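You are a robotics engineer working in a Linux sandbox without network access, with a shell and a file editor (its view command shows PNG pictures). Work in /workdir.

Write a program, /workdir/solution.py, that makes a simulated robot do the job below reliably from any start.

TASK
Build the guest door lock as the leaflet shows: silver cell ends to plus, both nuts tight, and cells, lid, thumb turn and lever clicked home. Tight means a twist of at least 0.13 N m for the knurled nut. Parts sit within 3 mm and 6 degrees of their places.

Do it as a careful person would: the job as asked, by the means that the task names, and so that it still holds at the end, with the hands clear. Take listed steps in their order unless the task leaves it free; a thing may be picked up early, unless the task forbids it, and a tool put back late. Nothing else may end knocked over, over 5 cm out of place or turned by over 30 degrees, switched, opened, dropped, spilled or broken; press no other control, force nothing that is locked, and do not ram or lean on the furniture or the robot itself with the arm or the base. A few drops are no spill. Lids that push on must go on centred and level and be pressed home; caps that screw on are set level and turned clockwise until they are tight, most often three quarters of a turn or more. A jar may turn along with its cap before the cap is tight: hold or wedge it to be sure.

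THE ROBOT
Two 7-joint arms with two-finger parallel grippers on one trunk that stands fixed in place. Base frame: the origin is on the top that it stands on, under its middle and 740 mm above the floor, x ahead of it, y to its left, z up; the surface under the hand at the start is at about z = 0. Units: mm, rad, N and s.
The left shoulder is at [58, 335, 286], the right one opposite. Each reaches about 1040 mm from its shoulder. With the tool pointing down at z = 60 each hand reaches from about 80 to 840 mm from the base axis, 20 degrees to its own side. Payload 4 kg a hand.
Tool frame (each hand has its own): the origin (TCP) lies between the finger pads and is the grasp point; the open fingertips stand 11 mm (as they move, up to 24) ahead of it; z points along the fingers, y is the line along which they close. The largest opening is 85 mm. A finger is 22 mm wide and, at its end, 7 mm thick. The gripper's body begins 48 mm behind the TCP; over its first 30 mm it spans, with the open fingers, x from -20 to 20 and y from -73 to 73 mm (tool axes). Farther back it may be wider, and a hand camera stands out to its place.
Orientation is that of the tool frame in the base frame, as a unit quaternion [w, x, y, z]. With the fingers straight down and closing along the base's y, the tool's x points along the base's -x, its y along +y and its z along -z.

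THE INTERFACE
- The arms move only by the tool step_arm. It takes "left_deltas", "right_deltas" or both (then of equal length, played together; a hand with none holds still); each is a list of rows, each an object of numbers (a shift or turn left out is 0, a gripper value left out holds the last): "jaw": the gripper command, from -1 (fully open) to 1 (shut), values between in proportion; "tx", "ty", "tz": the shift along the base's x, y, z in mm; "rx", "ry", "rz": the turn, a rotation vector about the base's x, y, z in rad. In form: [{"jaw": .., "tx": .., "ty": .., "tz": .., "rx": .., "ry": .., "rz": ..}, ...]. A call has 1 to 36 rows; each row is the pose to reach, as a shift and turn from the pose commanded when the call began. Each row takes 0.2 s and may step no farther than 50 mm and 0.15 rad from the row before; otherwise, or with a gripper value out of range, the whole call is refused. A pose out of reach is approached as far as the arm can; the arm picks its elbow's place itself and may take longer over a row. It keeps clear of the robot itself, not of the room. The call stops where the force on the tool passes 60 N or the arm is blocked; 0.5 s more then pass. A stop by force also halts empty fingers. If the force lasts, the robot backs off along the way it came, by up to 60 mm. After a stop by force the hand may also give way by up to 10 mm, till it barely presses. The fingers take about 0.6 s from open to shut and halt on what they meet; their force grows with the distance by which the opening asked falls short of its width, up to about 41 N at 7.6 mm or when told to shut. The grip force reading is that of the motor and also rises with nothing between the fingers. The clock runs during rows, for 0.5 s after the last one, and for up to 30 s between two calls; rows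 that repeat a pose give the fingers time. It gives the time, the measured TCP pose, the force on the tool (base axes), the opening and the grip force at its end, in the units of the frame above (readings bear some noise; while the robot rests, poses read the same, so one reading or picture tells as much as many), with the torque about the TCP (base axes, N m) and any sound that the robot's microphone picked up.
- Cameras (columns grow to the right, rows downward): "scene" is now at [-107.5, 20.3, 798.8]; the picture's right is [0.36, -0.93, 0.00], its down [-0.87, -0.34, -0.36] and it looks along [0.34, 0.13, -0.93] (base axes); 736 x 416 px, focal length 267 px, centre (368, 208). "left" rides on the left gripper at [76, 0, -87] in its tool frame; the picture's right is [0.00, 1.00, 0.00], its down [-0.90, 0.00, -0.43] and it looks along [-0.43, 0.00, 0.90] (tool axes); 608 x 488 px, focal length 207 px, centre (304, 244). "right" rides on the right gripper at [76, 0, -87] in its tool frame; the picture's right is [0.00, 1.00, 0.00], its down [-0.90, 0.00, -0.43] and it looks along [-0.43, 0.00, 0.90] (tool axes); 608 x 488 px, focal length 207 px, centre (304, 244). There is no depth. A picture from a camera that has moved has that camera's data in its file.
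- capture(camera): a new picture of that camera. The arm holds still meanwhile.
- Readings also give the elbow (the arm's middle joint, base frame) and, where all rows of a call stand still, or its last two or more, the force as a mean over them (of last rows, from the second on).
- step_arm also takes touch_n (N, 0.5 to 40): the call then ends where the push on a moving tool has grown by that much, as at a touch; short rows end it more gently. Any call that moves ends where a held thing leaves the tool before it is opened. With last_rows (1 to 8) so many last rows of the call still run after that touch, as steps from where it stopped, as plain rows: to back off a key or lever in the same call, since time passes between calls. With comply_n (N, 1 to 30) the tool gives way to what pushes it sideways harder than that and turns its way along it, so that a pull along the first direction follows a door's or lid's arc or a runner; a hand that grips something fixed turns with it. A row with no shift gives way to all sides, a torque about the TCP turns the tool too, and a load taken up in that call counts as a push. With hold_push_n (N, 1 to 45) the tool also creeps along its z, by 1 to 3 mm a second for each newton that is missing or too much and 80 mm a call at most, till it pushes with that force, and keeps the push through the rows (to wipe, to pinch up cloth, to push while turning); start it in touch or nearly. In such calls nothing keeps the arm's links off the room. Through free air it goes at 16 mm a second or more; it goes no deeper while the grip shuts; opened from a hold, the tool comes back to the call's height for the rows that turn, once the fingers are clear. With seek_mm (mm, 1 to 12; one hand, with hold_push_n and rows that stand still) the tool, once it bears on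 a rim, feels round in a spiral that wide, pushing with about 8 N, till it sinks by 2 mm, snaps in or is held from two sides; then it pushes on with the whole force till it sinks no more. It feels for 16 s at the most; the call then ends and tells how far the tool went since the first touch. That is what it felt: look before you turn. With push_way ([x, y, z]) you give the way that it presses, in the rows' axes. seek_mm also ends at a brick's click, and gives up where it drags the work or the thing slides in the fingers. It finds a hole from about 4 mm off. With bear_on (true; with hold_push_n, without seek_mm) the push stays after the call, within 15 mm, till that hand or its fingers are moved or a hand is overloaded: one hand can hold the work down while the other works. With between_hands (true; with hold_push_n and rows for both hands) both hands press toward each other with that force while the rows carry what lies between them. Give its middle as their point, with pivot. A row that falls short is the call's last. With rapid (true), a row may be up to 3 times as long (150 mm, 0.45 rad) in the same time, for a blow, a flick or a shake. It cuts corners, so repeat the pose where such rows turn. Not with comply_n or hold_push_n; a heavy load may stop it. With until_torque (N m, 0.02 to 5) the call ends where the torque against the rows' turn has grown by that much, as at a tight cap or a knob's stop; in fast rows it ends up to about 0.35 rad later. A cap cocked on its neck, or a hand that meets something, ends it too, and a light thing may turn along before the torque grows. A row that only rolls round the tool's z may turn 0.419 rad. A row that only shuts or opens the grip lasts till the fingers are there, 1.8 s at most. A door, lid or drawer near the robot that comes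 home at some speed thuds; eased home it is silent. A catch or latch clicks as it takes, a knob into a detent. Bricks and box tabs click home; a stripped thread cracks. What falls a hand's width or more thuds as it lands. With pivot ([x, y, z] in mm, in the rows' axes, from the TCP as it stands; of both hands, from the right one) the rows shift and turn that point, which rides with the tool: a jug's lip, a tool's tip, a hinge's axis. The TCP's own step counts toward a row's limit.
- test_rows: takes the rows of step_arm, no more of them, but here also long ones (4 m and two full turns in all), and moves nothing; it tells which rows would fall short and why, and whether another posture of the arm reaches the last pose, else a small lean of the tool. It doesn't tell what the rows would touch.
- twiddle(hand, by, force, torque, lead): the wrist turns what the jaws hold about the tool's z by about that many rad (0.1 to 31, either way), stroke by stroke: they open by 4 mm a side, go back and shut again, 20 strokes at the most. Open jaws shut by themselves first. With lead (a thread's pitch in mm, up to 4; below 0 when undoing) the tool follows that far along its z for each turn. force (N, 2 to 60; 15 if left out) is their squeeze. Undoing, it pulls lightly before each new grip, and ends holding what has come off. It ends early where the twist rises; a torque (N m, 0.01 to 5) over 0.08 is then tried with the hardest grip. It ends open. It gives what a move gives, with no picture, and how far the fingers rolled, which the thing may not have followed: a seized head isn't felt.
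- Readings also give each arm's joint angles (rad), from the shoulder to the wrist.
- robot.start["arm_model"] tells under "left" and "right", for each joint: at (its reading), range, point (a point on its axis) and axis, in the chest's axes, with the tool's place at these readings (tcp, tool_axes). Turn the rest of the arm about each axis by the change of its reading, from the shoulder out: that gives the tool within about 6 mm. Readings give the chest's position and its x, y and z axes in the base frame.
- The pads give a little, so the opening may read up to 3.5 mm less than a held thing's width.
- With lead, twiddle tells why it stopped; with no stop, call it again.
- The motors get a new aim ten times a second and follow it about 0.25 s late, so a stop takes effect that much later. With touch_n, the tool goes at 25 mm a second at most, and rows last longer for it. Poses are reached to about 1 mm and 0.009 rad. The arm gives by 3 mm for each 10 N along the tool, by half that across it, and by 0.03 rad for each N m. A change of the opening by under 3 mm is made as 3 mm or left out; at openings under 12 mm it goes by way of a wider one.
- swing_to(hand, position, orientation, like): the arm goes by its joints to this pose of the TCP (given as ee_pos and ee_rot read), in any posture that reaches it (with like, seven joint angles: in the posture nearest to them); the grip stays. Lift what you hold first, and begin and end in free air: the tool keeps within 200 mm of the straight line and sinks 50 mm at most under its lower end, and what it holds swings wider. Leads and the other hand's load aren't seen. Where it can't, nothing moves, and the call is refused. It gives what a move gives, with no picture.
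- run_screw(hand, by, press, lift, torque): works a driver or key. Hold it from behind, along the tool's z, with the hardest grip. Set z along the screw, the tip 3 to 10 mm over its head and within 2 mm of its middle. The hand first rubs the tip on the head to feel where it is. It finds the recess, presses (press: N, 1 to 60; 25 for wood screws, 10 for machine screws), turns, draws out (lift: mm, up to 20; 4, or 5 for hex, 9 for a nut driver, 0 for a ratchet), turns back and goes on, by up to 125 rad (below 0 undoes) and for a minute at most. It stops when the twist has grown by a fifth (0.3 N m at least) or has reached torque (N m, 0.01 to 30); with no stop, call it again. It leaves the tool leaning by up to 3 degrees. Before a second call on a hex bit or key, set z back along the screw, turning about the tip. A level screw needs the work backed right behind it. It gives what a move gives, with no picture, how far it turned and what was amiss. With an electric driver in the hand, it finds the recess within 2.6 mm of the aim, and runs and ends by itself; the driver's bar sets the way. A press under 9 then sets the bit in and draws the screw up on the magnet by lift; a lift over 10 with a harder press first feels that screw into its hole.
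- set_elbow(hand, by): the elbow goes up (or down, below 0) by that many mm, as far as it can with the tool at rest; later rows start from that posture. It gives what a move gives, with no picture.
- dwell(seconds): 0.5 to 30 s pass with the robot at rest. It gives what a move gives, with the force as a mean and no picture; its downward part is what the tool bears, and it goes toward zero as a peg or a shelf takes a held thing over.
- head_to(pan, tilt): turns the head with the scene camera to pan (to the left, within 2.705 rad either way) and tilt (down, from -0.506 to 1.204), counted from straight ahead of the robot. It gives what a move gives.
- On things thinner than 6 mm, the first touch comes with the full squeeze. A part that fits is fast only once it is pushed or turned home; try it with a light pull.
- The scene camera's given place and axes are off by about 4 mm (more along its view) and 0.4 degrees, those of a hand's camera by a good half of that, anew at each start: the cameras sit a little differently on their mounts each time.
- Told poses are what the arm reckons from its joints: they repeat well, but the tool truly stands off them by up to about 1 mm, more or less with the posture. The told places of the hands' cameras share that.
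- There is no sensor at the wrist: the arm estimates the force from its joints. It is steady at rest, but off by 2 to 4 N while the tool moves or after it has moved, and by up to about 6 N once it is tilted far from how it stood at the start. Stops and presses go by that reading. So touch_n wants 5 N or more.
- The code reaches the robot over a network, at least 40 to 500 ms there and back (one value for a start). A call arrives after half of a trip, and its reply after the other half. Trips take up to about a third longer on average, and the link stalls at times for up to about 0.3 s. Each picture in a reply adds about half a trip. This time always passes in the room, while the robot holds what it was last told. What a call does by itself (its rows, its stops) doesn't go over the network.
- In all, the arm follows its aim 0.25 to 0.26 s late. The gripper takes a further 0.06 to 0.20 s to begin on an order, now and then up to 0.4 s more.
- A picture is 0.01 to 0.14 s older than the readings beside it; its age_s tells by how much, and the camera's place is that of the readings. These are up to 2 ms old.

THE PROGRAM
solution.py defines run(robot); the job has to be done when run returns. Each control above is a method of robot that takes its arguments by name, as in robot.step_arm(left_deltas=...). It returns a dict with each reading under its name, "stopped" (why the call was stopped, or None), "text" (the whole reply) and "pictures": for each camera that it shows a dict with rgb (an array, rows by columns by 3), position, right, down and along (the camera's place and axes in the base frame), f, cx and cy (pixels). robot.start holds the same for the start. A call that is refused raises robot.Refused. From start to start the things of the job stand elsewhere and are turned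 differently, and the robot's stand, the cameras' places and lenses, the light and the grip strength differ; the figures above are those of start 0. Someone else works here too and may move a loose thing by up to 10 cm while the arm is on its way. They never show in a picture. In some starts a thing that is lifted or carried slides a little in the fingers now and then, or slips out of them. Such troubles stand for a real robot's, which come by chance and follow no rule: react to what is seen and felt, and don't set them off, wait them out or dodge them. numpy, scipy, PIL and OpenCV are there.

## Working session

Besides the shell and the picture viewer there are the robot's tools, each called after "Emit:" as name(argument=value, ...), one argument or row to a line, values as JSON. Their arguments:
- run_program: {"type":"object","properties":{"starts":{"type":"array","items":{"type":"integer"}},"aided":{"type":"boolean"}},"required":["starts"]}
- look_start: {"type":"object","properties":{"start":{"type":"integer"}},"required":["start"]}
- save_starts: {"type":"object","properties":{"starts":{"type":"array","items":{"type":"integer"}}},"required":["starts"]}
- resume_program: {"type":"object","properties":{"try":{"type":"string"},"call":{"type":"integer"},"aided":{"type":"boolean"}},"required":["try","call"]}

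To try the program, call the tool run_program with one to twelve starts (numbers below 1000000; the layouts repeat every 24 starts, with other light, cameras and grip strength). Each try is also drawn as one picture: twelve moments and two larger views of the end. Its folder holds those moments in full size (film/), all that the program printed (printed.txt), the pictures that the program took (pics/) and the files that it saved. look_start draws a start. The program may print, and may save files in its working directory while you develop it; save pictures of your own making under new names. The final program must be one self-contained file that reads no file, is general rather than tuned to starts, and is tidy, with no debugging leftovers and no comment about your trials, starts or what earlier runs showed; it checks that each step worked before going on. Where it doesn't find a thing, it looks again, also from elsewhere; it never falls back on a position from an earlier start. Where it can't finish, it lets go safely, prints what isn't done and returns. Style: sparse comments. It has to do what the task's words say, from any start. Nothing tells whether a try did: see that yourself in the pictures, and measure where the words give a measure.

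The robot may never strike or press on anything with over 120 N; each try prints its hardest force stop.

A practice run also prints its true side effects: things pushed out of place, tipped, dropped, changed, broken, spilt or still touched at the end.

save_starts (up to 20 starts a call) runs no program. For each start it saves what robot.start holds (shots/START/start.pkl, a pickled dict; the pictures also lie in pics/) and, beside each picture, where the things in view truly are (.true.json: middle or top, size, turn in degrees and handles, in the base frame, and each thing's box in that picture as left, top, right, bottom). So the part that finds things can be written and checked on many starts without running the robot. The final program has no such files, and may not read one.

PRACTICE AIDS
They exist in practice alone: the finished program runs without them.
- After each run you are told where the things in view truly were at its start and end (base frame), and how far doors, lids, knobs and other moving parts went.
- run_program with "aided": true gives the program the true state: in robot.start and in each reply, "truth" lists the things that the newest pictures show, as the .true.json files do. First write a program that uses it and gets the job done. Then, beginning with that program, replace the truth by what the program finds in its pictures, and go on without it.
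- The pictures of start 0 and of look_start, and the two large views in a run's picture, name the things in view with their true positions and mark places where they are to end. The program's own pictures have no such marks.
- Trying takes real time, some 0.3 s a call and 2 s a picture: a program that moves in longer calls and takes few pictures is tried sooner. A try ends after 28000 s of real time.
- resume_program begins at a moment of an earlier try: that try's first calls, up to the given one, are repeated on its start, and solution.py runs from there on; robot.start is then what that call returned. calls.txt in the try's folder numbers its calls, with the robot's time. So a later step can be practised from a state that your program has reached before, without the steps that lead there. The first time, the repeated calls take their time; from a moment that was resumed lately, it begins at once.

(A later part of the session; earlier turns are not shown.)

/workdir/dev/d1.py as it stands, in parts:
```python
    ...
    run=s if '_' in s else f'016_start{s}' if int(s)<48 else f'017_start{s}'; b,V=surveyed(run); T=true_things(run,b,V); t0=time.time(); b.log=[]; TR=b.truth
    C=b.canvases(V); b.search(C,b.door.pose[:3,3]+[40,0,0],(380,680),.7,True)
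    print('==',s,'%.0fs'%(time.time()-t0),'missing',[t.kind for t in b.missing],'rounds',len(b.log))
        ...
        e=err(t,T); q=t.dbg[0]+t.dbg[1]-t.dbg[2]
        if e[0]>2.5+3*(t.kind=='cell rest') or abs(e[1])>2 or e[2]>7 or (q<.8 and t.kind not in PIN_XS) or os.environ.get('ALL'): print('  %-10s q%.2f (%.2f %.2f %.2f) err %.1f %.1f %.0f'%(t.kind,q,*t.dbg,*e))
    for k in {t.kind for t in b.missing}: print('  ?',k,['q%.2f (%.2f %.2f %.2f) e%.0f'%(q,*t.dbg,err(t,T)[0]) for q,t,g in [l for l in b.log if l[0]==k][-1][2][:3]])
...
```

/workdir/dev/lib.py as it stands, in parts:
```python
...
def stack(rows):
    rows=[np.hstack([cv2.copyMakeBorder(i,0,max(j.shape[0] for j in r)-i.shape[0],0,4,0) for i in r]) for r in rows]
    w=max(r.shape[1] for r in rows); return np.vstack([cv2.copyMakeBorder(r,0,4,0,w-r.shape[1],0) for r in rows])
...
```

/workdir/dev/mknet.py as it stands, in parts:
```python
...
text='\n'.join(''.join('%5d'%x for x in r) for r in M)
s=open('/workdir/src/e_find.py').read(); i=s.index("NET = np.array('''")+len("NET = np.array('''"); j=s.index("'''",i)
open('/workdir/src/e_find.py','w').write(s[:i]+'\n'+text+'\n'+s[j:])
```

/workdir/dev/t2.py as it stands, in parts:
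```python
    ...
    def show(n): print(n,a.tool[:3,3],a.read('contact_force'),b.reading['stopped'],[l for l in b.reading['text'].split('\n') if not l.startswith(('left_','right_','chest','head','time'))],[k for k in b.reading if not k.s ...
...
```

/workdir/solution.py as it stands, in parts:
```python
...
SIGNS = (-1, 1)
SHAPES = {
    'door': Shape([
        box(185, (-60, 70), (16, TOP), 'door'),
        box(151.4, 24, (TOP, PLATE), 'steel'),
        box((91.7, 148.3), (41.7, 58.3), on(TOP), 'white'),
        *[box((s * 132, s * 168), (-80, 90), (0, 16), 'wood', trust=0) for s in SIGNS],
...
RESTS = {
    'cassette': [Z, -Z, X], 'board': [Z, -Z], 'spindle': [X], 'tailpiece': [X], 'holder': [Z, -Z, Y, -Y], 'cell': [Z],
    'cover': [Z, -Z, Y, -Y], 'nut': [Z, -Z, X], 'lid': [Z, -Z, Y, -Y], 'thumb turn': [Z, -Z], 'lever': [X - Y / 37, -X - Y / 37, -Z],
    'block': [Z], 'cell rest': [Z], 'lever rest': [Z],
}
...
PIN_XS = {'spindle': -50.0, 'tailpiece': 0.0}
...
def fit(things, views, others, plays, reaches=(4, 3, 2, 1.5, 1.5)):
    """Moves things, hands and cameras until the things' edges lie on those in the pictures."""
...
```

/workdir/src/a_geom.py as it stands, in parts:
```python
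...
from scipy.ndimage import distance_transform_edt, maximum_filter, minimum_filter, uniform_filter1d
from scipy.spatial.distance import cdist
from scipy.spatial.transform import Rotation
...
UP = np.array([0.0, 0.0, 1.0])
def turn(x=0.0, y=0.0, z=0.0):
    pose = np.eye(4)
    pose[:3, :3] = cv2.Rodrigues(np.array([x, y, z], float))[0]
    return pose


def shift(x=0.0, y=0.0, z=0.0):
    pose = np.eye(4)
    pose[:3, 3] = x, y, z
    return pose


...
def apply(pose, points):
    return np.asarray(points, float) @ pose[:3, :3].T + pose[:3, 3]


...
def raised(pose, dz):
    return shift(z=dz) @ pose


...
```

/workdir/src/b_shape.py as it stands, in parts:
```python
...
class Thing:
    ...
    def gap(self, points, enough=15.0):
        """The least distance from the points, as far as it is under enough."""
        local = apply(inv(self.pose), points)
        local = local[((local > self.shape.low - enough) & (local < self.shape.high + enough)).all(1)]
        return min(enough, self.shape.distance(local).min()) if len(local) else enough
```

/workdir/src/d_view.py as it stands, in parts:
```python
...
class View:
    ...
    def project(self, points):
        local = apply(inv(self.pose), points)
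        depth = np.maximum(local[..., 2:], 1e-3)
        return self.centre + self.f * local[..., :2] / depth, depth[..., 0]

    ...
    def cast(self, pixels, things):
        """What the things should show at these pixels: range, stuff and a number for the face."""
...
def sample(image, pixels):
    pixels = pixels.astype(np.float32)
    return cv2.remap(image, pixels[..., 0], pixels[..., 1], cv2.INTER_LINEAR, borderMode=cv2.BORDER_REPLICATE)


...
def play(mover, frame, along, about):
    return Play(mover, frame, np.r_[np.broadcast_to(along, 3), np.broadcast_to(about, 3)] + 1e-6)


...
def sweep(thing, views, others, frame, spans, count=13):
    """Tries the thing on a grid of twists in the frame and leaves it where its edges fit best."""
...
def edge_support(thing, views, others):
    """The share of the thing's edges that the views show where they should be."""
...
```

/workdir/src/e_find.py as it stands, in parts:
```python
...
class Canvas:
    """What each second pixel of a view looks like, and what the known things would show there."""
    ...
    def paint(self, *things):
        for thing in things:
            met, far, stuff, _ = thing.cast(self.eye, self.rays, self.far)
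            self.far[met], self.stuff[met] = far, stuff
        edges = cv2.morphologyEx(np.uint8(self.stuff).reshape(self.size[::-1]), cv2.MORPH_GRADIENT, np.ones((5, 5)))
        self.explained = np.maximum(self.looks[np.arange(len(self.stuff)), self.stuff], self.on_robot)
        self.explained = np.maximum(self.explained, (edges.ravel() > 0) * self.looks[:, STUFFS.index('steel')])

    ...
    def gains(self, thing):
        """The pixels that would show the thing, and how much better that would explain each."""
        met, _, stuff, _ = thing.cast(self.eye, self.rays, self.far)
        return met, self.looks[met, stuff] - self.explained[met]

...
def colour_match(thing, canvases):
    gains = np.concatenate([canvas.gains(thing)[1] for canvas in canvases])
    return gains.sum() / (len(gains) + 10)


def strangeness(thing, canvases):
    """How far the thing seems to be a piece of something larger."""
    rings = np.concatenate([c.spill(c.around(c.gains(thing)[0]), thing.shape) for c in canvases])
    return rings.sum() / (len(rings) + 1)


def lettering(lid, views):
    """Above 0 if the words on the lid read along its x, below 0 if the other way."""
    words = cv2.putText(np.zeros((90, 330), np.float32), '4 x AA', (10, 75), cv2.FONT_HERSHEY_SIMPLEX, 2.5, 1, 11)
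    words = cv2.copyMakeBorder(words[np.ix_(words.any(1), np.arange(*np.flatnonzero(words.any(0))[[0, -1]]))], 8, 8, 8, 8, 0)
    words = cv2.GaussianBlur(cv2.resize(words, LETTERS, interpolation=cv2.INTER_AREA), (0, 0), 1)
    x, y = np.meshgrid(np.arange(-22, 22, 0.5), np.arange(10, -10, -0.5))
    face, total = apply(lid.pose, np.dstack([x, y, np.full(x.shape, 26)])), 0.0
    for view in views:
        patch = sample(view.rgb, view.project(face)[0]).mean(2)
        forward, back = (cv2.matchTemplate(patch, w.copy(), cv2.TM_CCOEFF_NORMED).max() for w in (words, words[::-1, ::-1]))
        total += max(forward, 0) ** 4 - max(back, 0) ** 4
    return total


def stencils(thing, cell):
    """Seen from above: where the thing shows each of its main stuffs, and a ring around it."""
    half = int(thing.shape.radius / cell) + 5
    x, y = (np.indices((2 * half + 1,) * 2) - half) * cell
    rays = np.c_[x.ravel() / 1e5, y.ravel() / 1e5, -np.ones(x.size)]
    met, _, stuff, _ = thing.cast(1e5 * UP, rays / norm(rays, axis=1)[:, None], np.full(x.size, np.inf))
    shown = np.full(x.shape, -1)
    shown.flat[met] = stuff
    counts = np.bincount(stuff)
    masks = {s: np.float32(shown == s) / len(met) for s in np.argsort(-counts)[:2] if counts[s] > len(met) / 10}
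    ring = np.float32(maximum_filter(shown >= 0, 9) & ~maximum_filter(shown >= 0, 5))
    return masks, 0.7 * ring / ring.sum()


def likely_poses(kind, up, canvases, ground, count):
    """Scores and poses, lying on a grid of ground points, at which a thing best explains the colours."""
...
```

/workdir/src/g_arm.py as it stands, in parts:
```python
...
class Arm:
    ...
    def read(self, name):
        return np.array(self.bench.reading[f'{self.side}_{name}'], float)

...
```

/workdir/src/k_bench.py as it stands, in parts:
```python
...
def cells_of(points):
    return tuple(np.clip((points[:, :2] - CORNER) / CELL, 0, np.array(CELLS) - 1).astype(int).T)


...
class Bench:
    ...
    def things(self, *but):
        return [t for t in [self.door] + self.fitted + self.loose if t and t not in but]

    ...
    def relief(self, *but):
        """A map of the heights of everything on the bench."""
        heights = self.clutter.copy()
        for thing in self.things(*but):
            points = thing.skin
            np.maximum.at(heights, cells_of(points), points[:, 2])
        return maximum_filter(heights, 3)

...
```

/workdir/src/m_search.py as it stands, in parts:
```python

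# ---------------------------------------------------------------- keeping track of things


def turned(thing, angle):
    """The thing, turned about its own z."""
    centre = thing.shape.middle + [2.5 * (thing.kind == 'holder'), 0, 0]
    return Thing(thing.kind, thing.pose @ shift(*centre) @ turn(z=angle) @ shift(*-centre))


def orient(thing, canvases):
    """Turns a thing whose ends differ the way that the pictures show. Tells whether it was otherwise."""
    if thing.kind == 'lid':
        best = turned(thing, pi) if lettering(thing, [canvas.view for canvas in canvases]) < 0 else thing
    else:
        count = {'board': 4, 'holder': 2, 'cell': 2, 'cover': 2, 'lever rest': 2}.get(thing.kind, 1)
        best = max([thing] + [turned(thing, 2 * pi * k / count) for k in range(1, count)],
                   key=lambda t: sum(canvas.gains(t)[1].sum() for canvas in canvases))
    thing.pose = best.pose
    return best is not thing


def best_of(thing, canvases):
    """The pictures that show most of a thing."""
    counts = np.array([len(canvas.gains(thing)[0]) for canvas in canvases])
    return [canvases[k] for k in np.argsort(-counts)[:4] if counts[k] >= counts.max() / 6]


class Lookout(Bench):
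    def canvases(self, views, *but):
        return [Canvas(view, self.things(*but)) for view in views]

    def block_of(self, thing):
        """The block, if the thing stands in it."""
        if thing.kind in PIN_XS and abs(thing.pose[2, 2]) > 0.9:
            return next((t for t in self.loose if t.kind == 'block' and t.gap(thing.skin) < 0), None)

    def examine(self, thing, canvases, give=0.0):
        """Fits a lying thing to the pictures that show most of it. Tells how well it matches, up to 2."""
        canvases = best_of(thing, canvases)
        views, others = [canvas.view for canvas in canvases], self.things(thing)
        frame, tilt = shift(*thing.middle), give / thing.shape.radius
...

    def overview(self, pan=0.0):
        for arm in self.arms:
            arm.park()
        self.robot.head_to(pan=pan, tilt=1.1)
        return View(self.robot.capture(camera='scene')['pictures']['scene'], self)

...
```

View /tmp/m.png

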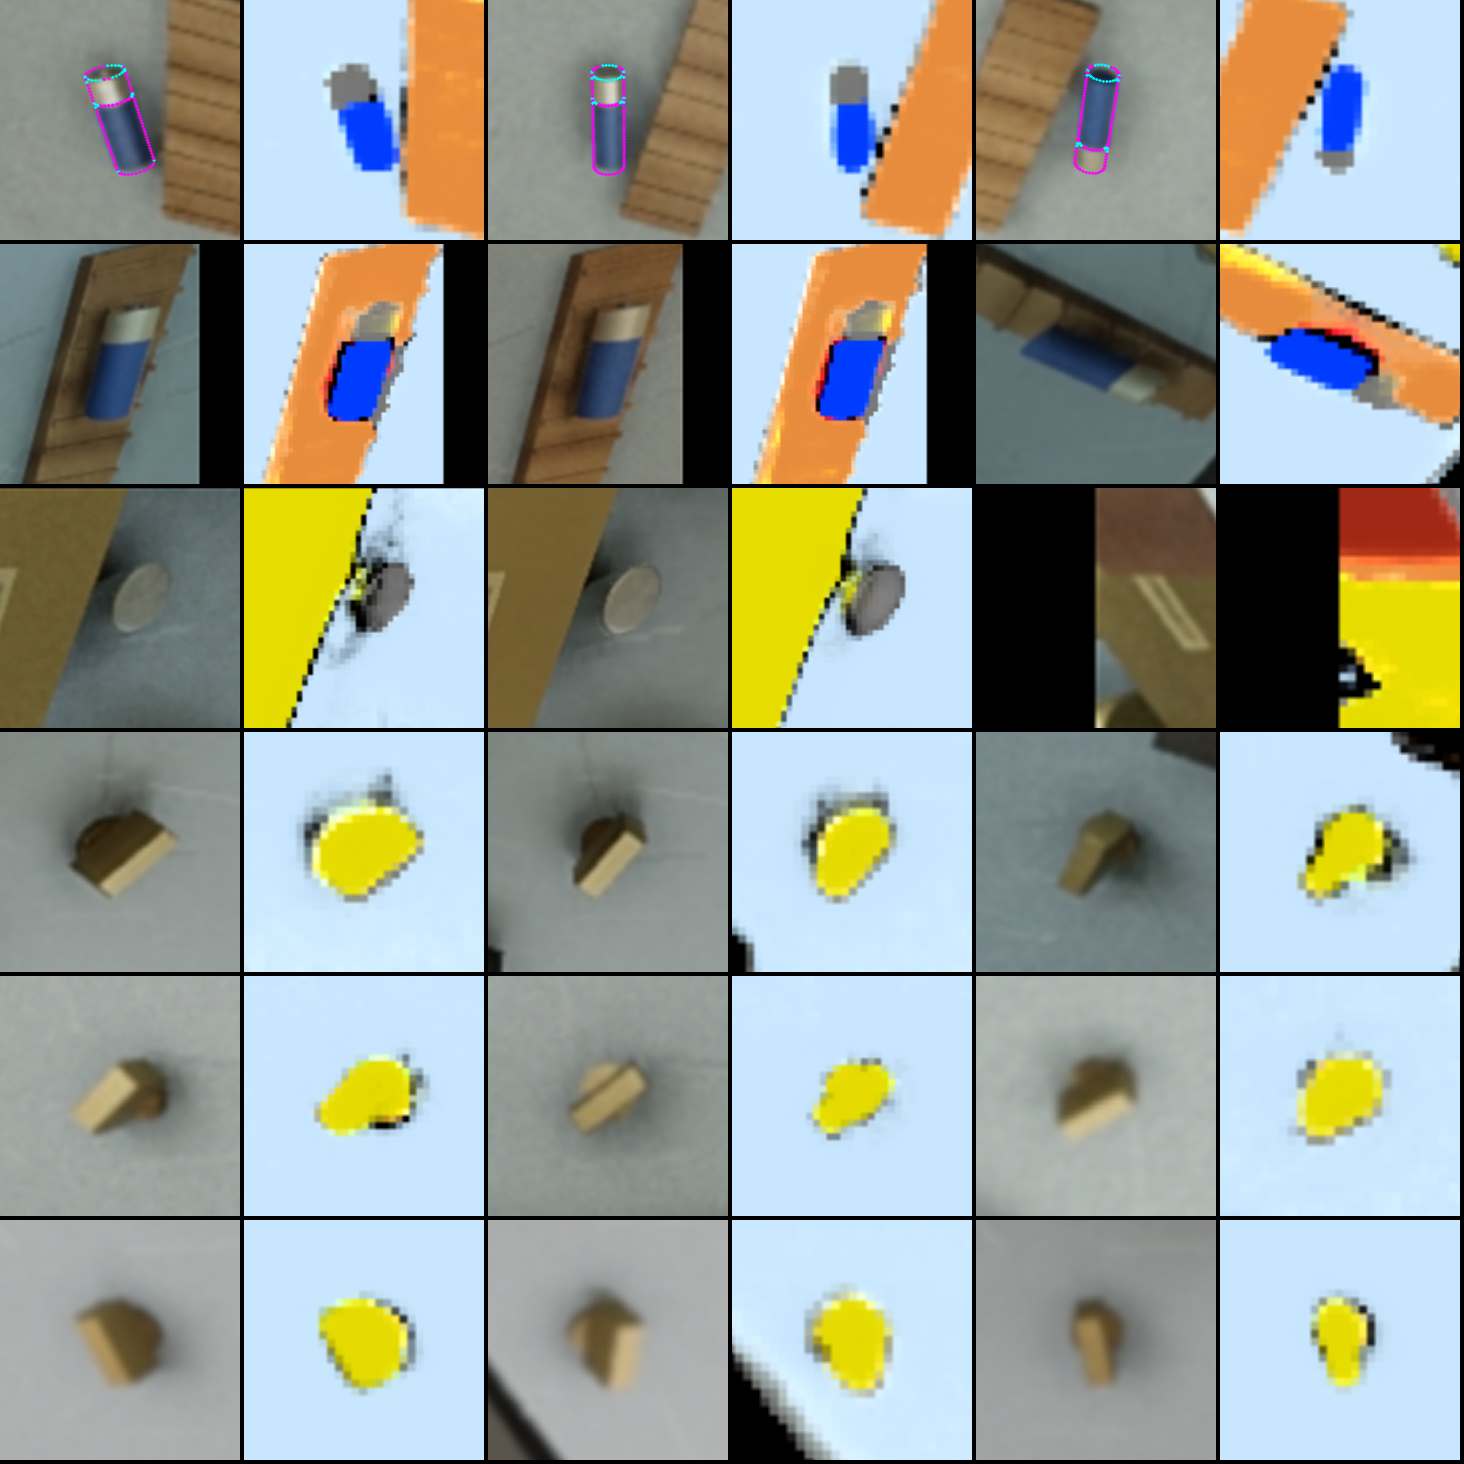

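```bash
cd /workdir; python3 - <<'EOF'
s=open('src/a_geom.py').read()
s=s.replace("from scipy.spatial.distance","from scipy.optimize import linprog\nfrom scipy.spatial.distance")
open('src/a_geom.py','w').write(s)
s=open('src/m_search.py').read()
i=s.index('    def overview(')
tail=s[i:]
head='''
# ---------------------------------------------------------------- keeping track of things

SURE, LIKELY = 1.2, 0.7


def turned(thing, angle):
    """The thing, turned about its own z."""
    centre = thing.shape.middle + [2.5 * (thing.kind == 'holder'), 0, 0]
    return Thing(thing.kind, thing.pose @ shift(*centre) @ turn(z=angle) @ shift(*-centre))


def best_of(thing, canvases):
    """The pictures that show most of a thing."""
    counts = np.array([len(canvas.gains(thing)[0]) for canvas in canvases])
    return [canvases[k] for k in np.argsort(-counts)[:4] if counts[k] >= counts.max() / 6]


class Lookout(Bench):
    def canvases(self, views, *but):
        return [Canvas(view, self.things(*but)) for view in views]

    def block_of(self, thing):
        """The block, if the thing stands in it."""
        if thing.kind in PIN_XS and abs(thing.pose[2, 2]) > 0.9:
            return next((t for t in self.loose if t.kind == 'block' and t.gap(thing.skin) < 0), None)

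    def match(self, thing, canvases, *but):
        """How well the pictures bear a thing out, up to 2."""
        edges = edge_support(thing, [canvas.view for canvas in canvases], self.things(thing, *but))
        thing.dbg = colour_match(thing, canvases), edges, strangeness(thing, canvases)  # dbg
        return colour_match(thing, canvases) + edges - strangeness(thing, canvases)

    def orient(self, thing, canvases, margin=0.0):
        """Turns a thing whose ends differ the way that the pictures show. Tells whether it was otherwise."""
        count = {'board': 4, 'holder': 2, 'cell': 2, 'cover': 2, 'lid': 2, 'lever rest': 2}.get(thing.kind, 1)
        if count == 1:
            return False
        options = [turned(thing, 2 * pi * k / count) for k in range(count)]
        scores = np.array([lettering(t, [c.view for c in canvases]) if t.kind == 'lid' else self.match(t, canvases, thing)
                           for t in options])
        thing.margin = np.diff(np.sort(scores)[-2:])[0]  # dbg
        scores[0] += margin
        thing.pose = options[scores.argmax()].pose
        return scores.argmax() > 0

    def examine(self, thing, canvases, give=0.0):
        """Fits a lying thing to the pictures that show most of it. Its height may be off by give."""
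        canvases = best_of(thing, canvases)
        views, others = [canvas.view for canvas in canvases], self.things(thing)
        frame, tilt = shift(*thing.middle), give / thing.shape.radius
        span = max(8, thing.shape.radius / 6)
        sweep(thing, views, others, frame, (span, span, 0, 0, 0, min(0.2, span / thing.shape.radius)))
        for _ in range(2):
            fit([thing], views, others, [play(thing, frame, (5, 5, 0.2 + give), (tilt, tilt, 0.2))], (4, 3, 2, 1.5))
            if not self.orient(thing, canvases) and not give:
                break
        return self.match(thing, canvases)

    def floor_under(self, points):
        """The heights of what lies under the points."""
        eye = points.mean(0) + 1e6 * UP
        rays = (points - eye) / norm(points - eye, axis=1)[:, None]
        far = eye[2] / -rays[:, 2]
        for thing in self.things():
            met, reach, *_ = thing.cast(eye, rays, far)
            far[met] = reach
        return eye[2] + far * rays[:, 2]

    def resting(self, kind, pose):
        """The poses in which a thing might come to rest there, each with how far its height is in doubt."""
        points = apply(pose, SHAPES[kind].skin)
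        floor, centre = self.floor_under(points), points.mean(0)
        levels = np.unique(np.percentile(floor, (10, 70), method='nearest').round())
        found = [(raised(pose, level - points[:, 2].min()), 0) for level in levels]
        if 1 < np.ptp(floor) < SHAPES[kind].radius / 2:
            x, y, _ = (points - centre).T
            rise, *tilt = linprog([1, 0, 0], -np.c_[np.ones(len(x)), y, -x], points[:, 2] - floor,
                                  bounds=[(None, None), (-0.2, 0.2), (-0.2, 0.2)]).x
            found.append((shift(*centre + rise * UP) @ turn(*tilt) @ shift(*-centre) @ pose, 2))
        return found

    def sightings(self, kind, canvases, ground, fresh):
        """Where a thing seems to be, as (match, thing), best first. While fresh, things lie as they were laid out."""
        found = []
        if kind in PIN_XS:
            pins = [Thing(kind, t.pose @ shift(s * PIN_XS[kind], 0, 6)) for t in self.loose if t.kind == 'block' for s in SIGNS]
            found = [(3 * edge_support(t, [c.view for c in best_of(t, canvases)], self.things()), t) for t in pins]
            for q, t in found: t.dbg = 0, q / 3, 0  # dbg
        ups = RESTS[kind][:(kind not in PIN_XS) + (kind == 'lever') if fresh else None]
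        count = 2 + 2 * sum(t.kind == kind for t in self.missing)
        seeds = sorted([s for up in ups for s in likely_poses(kind, up, canvases, ground, count)], key=lambda s: -s[0])
        for score, seed in seeds[:count + len(ups)]:
            for pose, give in self.resting(kind, seed) if score > max(0.0, 0.3 * seeds[0][0]) else []:
                guess = Thing(kind, pose)
                found.append((self.examine(guess, canvases, give) - 0.03 * give, guess))
        found.sort(key=lambda pair: -pair[0])
        self.log.append((kind, fresh, [(q, t, 0) for q, t in found]))  # dbg
        return [(match, t) for k, (match, t) in enumerate(found) if all(t.gap(u.skin) > 0 for _, u in found[:k])]

    def search(self, canvases, centre, reach, fresh=False):
        """Finds what is missing within reach of a point, the sure and large things first. Returns the doubtful."""
        axes = [np.arange(c - r, c + r, 3.0) for c, r in zip(centre[:2], np.broadcast_to(reach, 2))]
        plan = np.stack(np.meshgrid(*axes, indexing='ij'), -1)
        while True:
            ground = np.dstack([plan, minimum_filter(self.relief(), 5)[cells_of(plan.reshape(-1, 2))].reshape(plan.shape[:2])])
            kinds = [t.kind for t in self.missing]
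            seen = {kind: self.sightings(kind, canvases, ground, fresh) for kind in dict.fromkeys(kinds)}
            pool = [pair for kind, found in seen.items() for pair in found[:kinds.count(kind)] if pair[0] > LIKELY]
            if not pool:
                return seen
            least, taken = min(SURE, max(match for match, _ in pool) - 0.15), []
            for match, guess in sorted(pool, key=lambda pair: -pair[1].shape.radius):
                if match > least and all(t.gap(guess.skin) > 3 for t in taken):
                    thing = next(t for t in self.missing if t.kind == guess.kind)
                    thing.pose = guess.pose
                    thing.dbg, thing.margin = guess.dbg, getattr(guess, 'margin', 9)  # dbg
                    self.missing.remove(thing)
                    self.loose.append(thing)
                    taken.append(thing)
            for canvas in canvases:
                canvas.paint(*taken)

'''
open('src/m_search.py','w').write(head+tail)
s=open('src/e_find.py').read()
s=s.replace('''    """Above 0 if the words on the lid read along its x, below 0 if the other way."""''','''    """How well the words on the lid read along its x."""''')
i=s.index("    face, total = apply("); j=s.index("def stencils")
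s=s[:i]+'''    face = apply(lid.pose, np.dstack([x, y, np.full(x.shape, 26)]))
    patches = [sample(view.rgb, view.project(face)[0]).mean(2) for view in views]
    return sum(max(0, cv2.matchTemplate(patch, words, cv2.TM_CCOEFF_NORMED).max()) ** 4 for patch in patches)


'''+s[j:]
open('src/e_find.py','w').write(s)
s=open('dev/d1.py').read()
s=s.replace("(380,680),.7,True)","(350,650),True)").replace("(q<.8 and t.kind not in PIN_XS)","(q<.9 and t.kind not in PIN_XS) or t.margin<.03").replace("err %.1f %.1f %.0f'%(t.kind,q,*t.dbg,*e)","err %.1f %.1f %.0f margin %.3f'%(t.kind,q,*t.dbg,*e,t.margin)")
open('dev/d1.py','w').write(s)
EOF
cd dev; export OMP_NUM_THREADS=1 OPENBLAS_NUM_THREADS=1; (python3 d1.py 48 49 50 51 52 53 > /tmp/a.txt 2>&1 & python3 d1.py 54 56 57 58 59 >/tmp/b.txt 2>&1; wait); cat /tmp/a.txt /tmp/b.txt
```

```text
== 48 24s missing [] rounds 18
  false [(0.58, 'cell', 898), (0.5, 'nut', 524), (0.5, 'nut', 524)]
== 49 26s missing [] rounds 19
  false [(0.74, 'cell', 849), (0.61, 'nut', 631), (0.61, 'nut', 631)]
== 50 24s missing [] rounds 16
  false [(0.74, 'cell', 689), (0.55, 'cell', 703), (0.33, 'cell', 719)]
== 51 26s missing [] rounds 17
  lever rest q1.20 (0.86 0.36 0.02) err 733.6 -0.8 106 margin 0.177
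  lever      q1.29 (0.93 0.46 0.10) err 3.4 -6.4 17 margin 9.000
  cell rest  q1.24 (0.77 0.52 0.05) err 734.6 1.0 73 margin 9.000
  false [(0.62, 'cell', 863), (0.48, 'cell', 843), (0.43, 'cell', 880)]
== 52 40s missing ['nut'] rounds 26
  ? nut ['q0.64 (0.20 0.46 0.02) e0', 'q0.46 (0.51 0.38 0.43) e220', 'q0.18 (0.48 0.33 0.63) e661']
  false [(0.64, 'lever', 62), (0.6, 'cell', 133), (0.56, 'cell', 880)]
== 53 30s missing [] rounds 25
  cell       q1.27 (0.81 0.54 0.07) err 1.8 -1.3 9 margin 0.562
  nut        q0.79 (0.34 0.48 0.03) err 0.1 0.0 0 margin 9.000
  false [(0.68, 'nut', 148), (0.68, 'nut', 148), (0.68, 'nut', 148)]
== 54 30s missing [] rounds 20
  holder     q1.46 (0.95 0.51 0.00) err 0.7 0.2 0 margin 0.008
  false [(0.66, 'cell', 853), (0.66, 'cell', 853), (0.52, 'cell', 875)]
== 56 22s missing [] rounds 17
  false [(0.6, 'cell rest', 63), (0.58, 'cell', 860), (0.45, 'cell', 848)]
== 57 24s missing [] rounds 18
  holder     q1.38 (0.87 0.51 0.00) err 0.5 0.1 0 margin 0.012
  false [(0.74, 'cell', 961), (0.67, 'nut', 443), (0.67, 'nut', 443)]
== 58 31s missing [] rounds 21
  false [(0.68, 'cell', 851), (0.61, 'cell', 870), (0.37, 'cell', 826)]
== 59 27s missing [] rounds 21
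  false [(0.72, 'cell', 708), (0.72, 'cell', 708), (0.72, 'cell', 708)]
```

```bash
cd /workdir; cat runs/01[123]_start9/printed.txt | grep -v "^   \[" | grep -E "plan|over|touch|seek|hand off|in hand| at |width" | cut -c1-120 | sed -n '1,75p'
```

```text
plan cassette left 1.4 lean 0.00 54 [291.   102.    27.98]
  at [ 0.49  0.37 -0.55 -0.   -0.01 -0.  ] None
  width 40.0 40
  hand off [ 0.08  0.06  0.4   0.06 -0.4   0.45]
  in hand [-0.43 -0.    0.24 -0.09 -1.82  0.03] support 0.72
  over [ 0.66 -0.22  6.61]
  touch [0.16 0.68 2.11] [-2.1  0.6  0.1]
  hand off [-0.34 -0.03  0.06 -0.03 -1.6  -0.13]
plan board left 1.2 lean 0.00 33.6 [363.   106.    31.02]
  at [ 0.3  -0.31 -0.53  0.   -0.   -0.  ] None
  width 20.0 19.6
  hand off [ 0.05  0.02 -0.24  0.63 -3.36  0.04]
  in hand [-0.18 -0.08 -0.38 -0.02 -0.12 -0.13] support 0.72
  over [0.11 0.47 7.95]
  touch [0.41 0.37 1.15] [-1.6  0.4 -0.4]
  hand off [ 0.07  0.23  0.04  1.17 -2.23 -0.  ]
plan spindle left 0.0 lean 0.00 22 [445.  203.   80.7]
  at [-0.01  0.15  0.3   0.   -0.    0.  ] None
  width 8.0 8
  hand off [-0.14  0.44  0.35  0.96 -1.86  0.33]
  in hand [-0.24  0.01  0.02  0.13 -0.61  0.  ] support 0.58
  over [ 0.14  0.27 41.11]
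  touch [0.34 0.97 4.01] [ 0.4  0.2 -0.3]
  hand off [ 0.05  0.16  0.59  2.13 -2.32  0.72]
plan tailpiece left 0.0 lean 0.00 20 [443.   153.    68.62]
  at [ 0.55 -0.28  0.41  0.   -0.   -0.  ] None
  width 6.0 6
  hand off [-0.21  0.44  0.23  1.92 -1.16  0.61]
  in hand [ 0.61  0.    0.48 -0.06 -0.12 -0.01] support 0.73
  over [ 0.15 -0.33 23.47]
  touch [ 0.15  0.37 17.47] [-1.8  0.6  0. ]
  seek [-1.15  3.37  0.17] [-1.1 -0.7  1.1]
  hand off [ 0.27  0.33  0.62  1.02 -0.59 -0.88]
plan holder right 2.3 lean 0.00 58 [161.36 206.11  27.21]
  at [ 0.23  0.31 -0.41  0.   -0.   -0.  ] None
  width 44.0 44
  hand off [ 0.25 -0.05  0.08 -0.62  0.97  0.06]
  in hand [-0.07 -0.    0.11  0.1   0.02  0.04] support 0.63
  over [-0.05  0.31  6.48]
  touch [0.35 0.11 0.28] [0.3 1.2 2.3]
  hand off [ 0.2  -0.22  0.26 -0.07 -0.82  1.08]
plan cell right 0.8 lean 0.00 28 [355.   174.    28.61]
  at [ 0.27  0.63 -0.38 -0.   -0.   -0.  ] None
  width 13.6 14
plan cell right 0.9 lean 0.00 28 [385.   106.    26.61]
  at [-0.62 -0.07 -0.42  0.    0.   -0.  ] None
  width 14.0 14
  hand off [ 0.08 -0.06  0.07  0.45 -0.36  0.31]
  in hand [-1.32  0.02  0.22 -0.    1.01 -0.  ] support 0.78
  over [-0.3   0.13 14.99]
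  touch [-0.    0.43  8.39] [0.3 1.1 1.9]
  hand off [ 0.   -0.34  0.15  0.36 -0.38 -0.4 ]
  hand off [ 0.15 -0.22  0.13  0.42 -0.58  0.35]
plan cell left 3.9 lean 0.00 28 [513.   364.    28.61]
  at [-0.1   0.17 -0.22  0.   -0.   -0.01] None
  width 13.6 14
  hand off [ 0.3   0.02  0.21  1.84 -0.82  1.27]
  in hand [-0.17 -0.02  0.89  0.    1.43  0.05] support 0.75
  over [-0.11  0.43 14.47]
  touch [-0.11 -0.47  7.77] [-2.  -1.  -0.7]
  hand off [ 0.28  0.1   0.52  0.99 -3.18 -0.82]
  hand off [ 0.53  0.21  0.22  2.11 -3.03  0.02]
plan cell left 1.5 lean 0.00 28 [461.   309.    28.61]
  at [-0.2   0.22  0.15 -0.   -0.    0.  ] None
  width 13.6 14
  hand off [ 0.16 -0.04  0.26 -0.11 -2.44  1.42]
  in hand [-0.79  0.06  0.23 -0.   -1.26 -0.13] support 0.74
  over [ 0.26 -0.34 15.82]
  touch [0.56 1.06 7.72] [ 0.8  0.7 -0.9]
  hand off [ 0.46 -0.28 -0.57  0.02 -0.63  1.25]
  hand off [-0.01  0.03  0.47  0.28 -1.6   1.46]
plan cell left 2.9 lean 0.00 28 [552.   317.    28.61]
  at [ 0.46  0.22 -0.74 -0.    0.   -0.  ] None
  width 13.6 14
  hand off [ 0.22 -0.02  0.32  0.89 -1.71  0.54]
```

```bash
cd /workdir; grep -hE "touch_n|seek|twidd|heard" runs/013_start9/trace.txt | cut -c1-330 | sed -n '1,22p'
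```

```text
2 t761.8 twidd r {'by': 30, 'force': 20, 'torque': 0.2, 'lead': 0.8} p[294.3, -9.8, 115.1] F[0.4, 1.1, 1.3] w25.6 g0.1 ey-39.1 stops so far: 1, the hardest at 77 N | fingers rolled: 15.708 | strokes: 6
3 t820.2 twidd r {'by': 30, 'force': 20, 'torque': 0.2, 'lead': 0.8} p[294.5, -10.0, 113.2] F[1.1, 1.5, 0.7] w25.6 g0.1 ey-148.2 stops so far: 1, the hardest at 77 N | fingers rolled: 7.871 | strokes: 6 | stopped: the twist at the wrist rose to the torque asked for
11 t846.6 step_ r {'touch_n': 9} p[43.4, -429.3, 29.2] F[1.4, 1.6, 1.8] w31.6 g0.2 ey-563.0 stops so far: 1, the hardest at 77 N
17 t874.8 step_ r {'touch_n': 6} p[160.9, 65.3, 29.1] F[-1.7, -0.3, 1.5] w16.8 g41.2 ey-42.0 stops so far: 1, the hardest at 77 N | stopped in row 6 (right hand): the force on the tool changed by as much as was asked; the commanded pose now lies on the row's line, as far along as the tool got
25 t888.5 step_ r {'touch_n': 9} p[157.7, 58.8, 27.8] F[1.2, 0.5, 0.4] w32.0 g0.1 ey-83.1 stops so far: 1, the hardest at 77 N
32 t902.3 step_ r {'touch_n': 6} p[295.3, -166.0, 119.3] F[0.2, 0.4, 0.8] w18.0 g40.7 ey-267.9 stops so far: 1, the hardest at 77 N | stopped in row 5 (right hand): the force on the tool changed by as much as was asked; the commanded pose now lies on the row's line, as far along as the tool got
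34 t967.9 twidd r {'by': 30, 'force': 20, 'torque': 0.2, 'lead': 0.8} p[294.7, -165.4, 117.3] F[1.0, 0.3, 1.3] w26.8 g0.1 ey-2.1 stops so far: 1, the hardest at 77 N | fingers rolled: 16.232 | strokes: 6
##   twiddle [-0.84  0.48  2.03] None ['stops so far: 1, the hardest at 77 N', 'fingers rolled: 16.232', 'strokes: 6']
35 t1039.6 twidd r {'by': 30, 'force': 20, 'torque': 0.2, 'lead': 0.8} p[294.8, -165.6, 116.0] F[0.2, 0.5, 1.2] w25.6 g0.0 ey3.2 stops so far: 1, the hardest at 77 N | fingers rolled: 15.708 | strokes: 6
##   twiddle [-0.74  0.28  0.73] None ['stops so far: 1, the hardest at 77 N', 'fingers rolled: 15.708', 'strokes: 6']
36 t1078.8 twidd r {'by': 30, 'force': 20, 'torque': 0.2, 'lead': 0.8} p[294.6, -165.5, 114.9] F[0.3, 1.6, 1.3] w25.6 g0.1 ey-98.9 stops so far: 1, the hardest at 77 N | fingers rolled: 5.847 | strokes: 4 | stopped: the twist at the wrist rose to the torque asked for
##   twiddle [-0.94  0.38 -0.37] the twist at the wrist rose to the torque asked for ['fingers rolled: 5.847', 'strokes: 4', 'stopped: the twist at the wrist rose to the torque asked for']
47 t1099.8 step_ l {'touch_n': 9} p[111.1, -170.3, 25.8] F[-1.9, 0.0, -1.4] w70.8 g0.1 ey57.1 stops so far: 1, the hardest at 77 N
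52 t1109.7 step_ l {'touch_n': 6} p[295.2, -238.8, 112.4] F[-1.6, 1.4, -1.1] w56.0 g40.3 ey81.0 stops so far: 1, the hardest at 77 N | stopped in row 3 (left hand): the force on the tool changed by as much as was asked; the commanded pose now lies on the row's line, as far along as the tool got
65 t1139.5 step_ r {'touch_n': 9} p[479.8, -652.9, 31.9] F[0.2, 1.0, 1.2] w25.6 g0.0 ey-527.1 stops so far: 1, the hardest at 77 N
72 t1161.3 step_ r {'touch_n': 6} p[295.0, -92.4, 121.7] F[-0.1, 1.9, 2.4] w12.0 g41.1 ey-253.9 stops so far: 1, the hardest at 77 N | stopped in row 8 (right hand): the force on the tool changed by as much as was asked; the commanded pose now lies on the row's line, as far along as the tool got
74 t1165.9 step_ r {'hold_push_n': 30, 'push_way': [np.float64(-0.0), np.float64(-0.0), np.float64(-1.0)]} p[295.0, -92.1, 120.0] F[-5.0, -0.6, 30.4] w12.0 g40.5 ey-253.0 heard: snap | stops so far: 1, the hardest at 77 N
85 t1194.0 step_ l {'touch_n': 9} p[434.6, -117.1, 30.5] F[-0.4, 0.5, -1.9] w26.8 g0.1 ey80.1 stops so far: 1, the hardest at 77 N
94 t1224.1 step_ r {'touch_n': 9} p[426.7, -17.1, 252.9] F[1.9, 1.1, 4.1] w45.6 g0.0 ey-310.8 stops so far: 1, the hardest at 77 N
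104 t1253.0 step_ r {'touch_n': 6} p[292.6, -48.3, 135.2] F[0.4, 2.0, -0.1] w26.0 g40.8 ey-216.1 stops so far: 1, the hardest at 77 N | stopped in row 12 (right hand): the force on the tool changed by as much as was asked; the commanded pose now lies on the row's line, as far along as the tool got
106 t1257.5 step_ r {'hold_push_n': 30, 'push_way': [np.float64(-0.0), np.float64(-0.0), np.float64(-1.0)]} p[291.8, -48.0, 133.4] F[-3.2, -2.5, 28.0] w26.0 g39.8 ey-215.0 heard: snap | stops so far: 1, the hardest at 77 N
```

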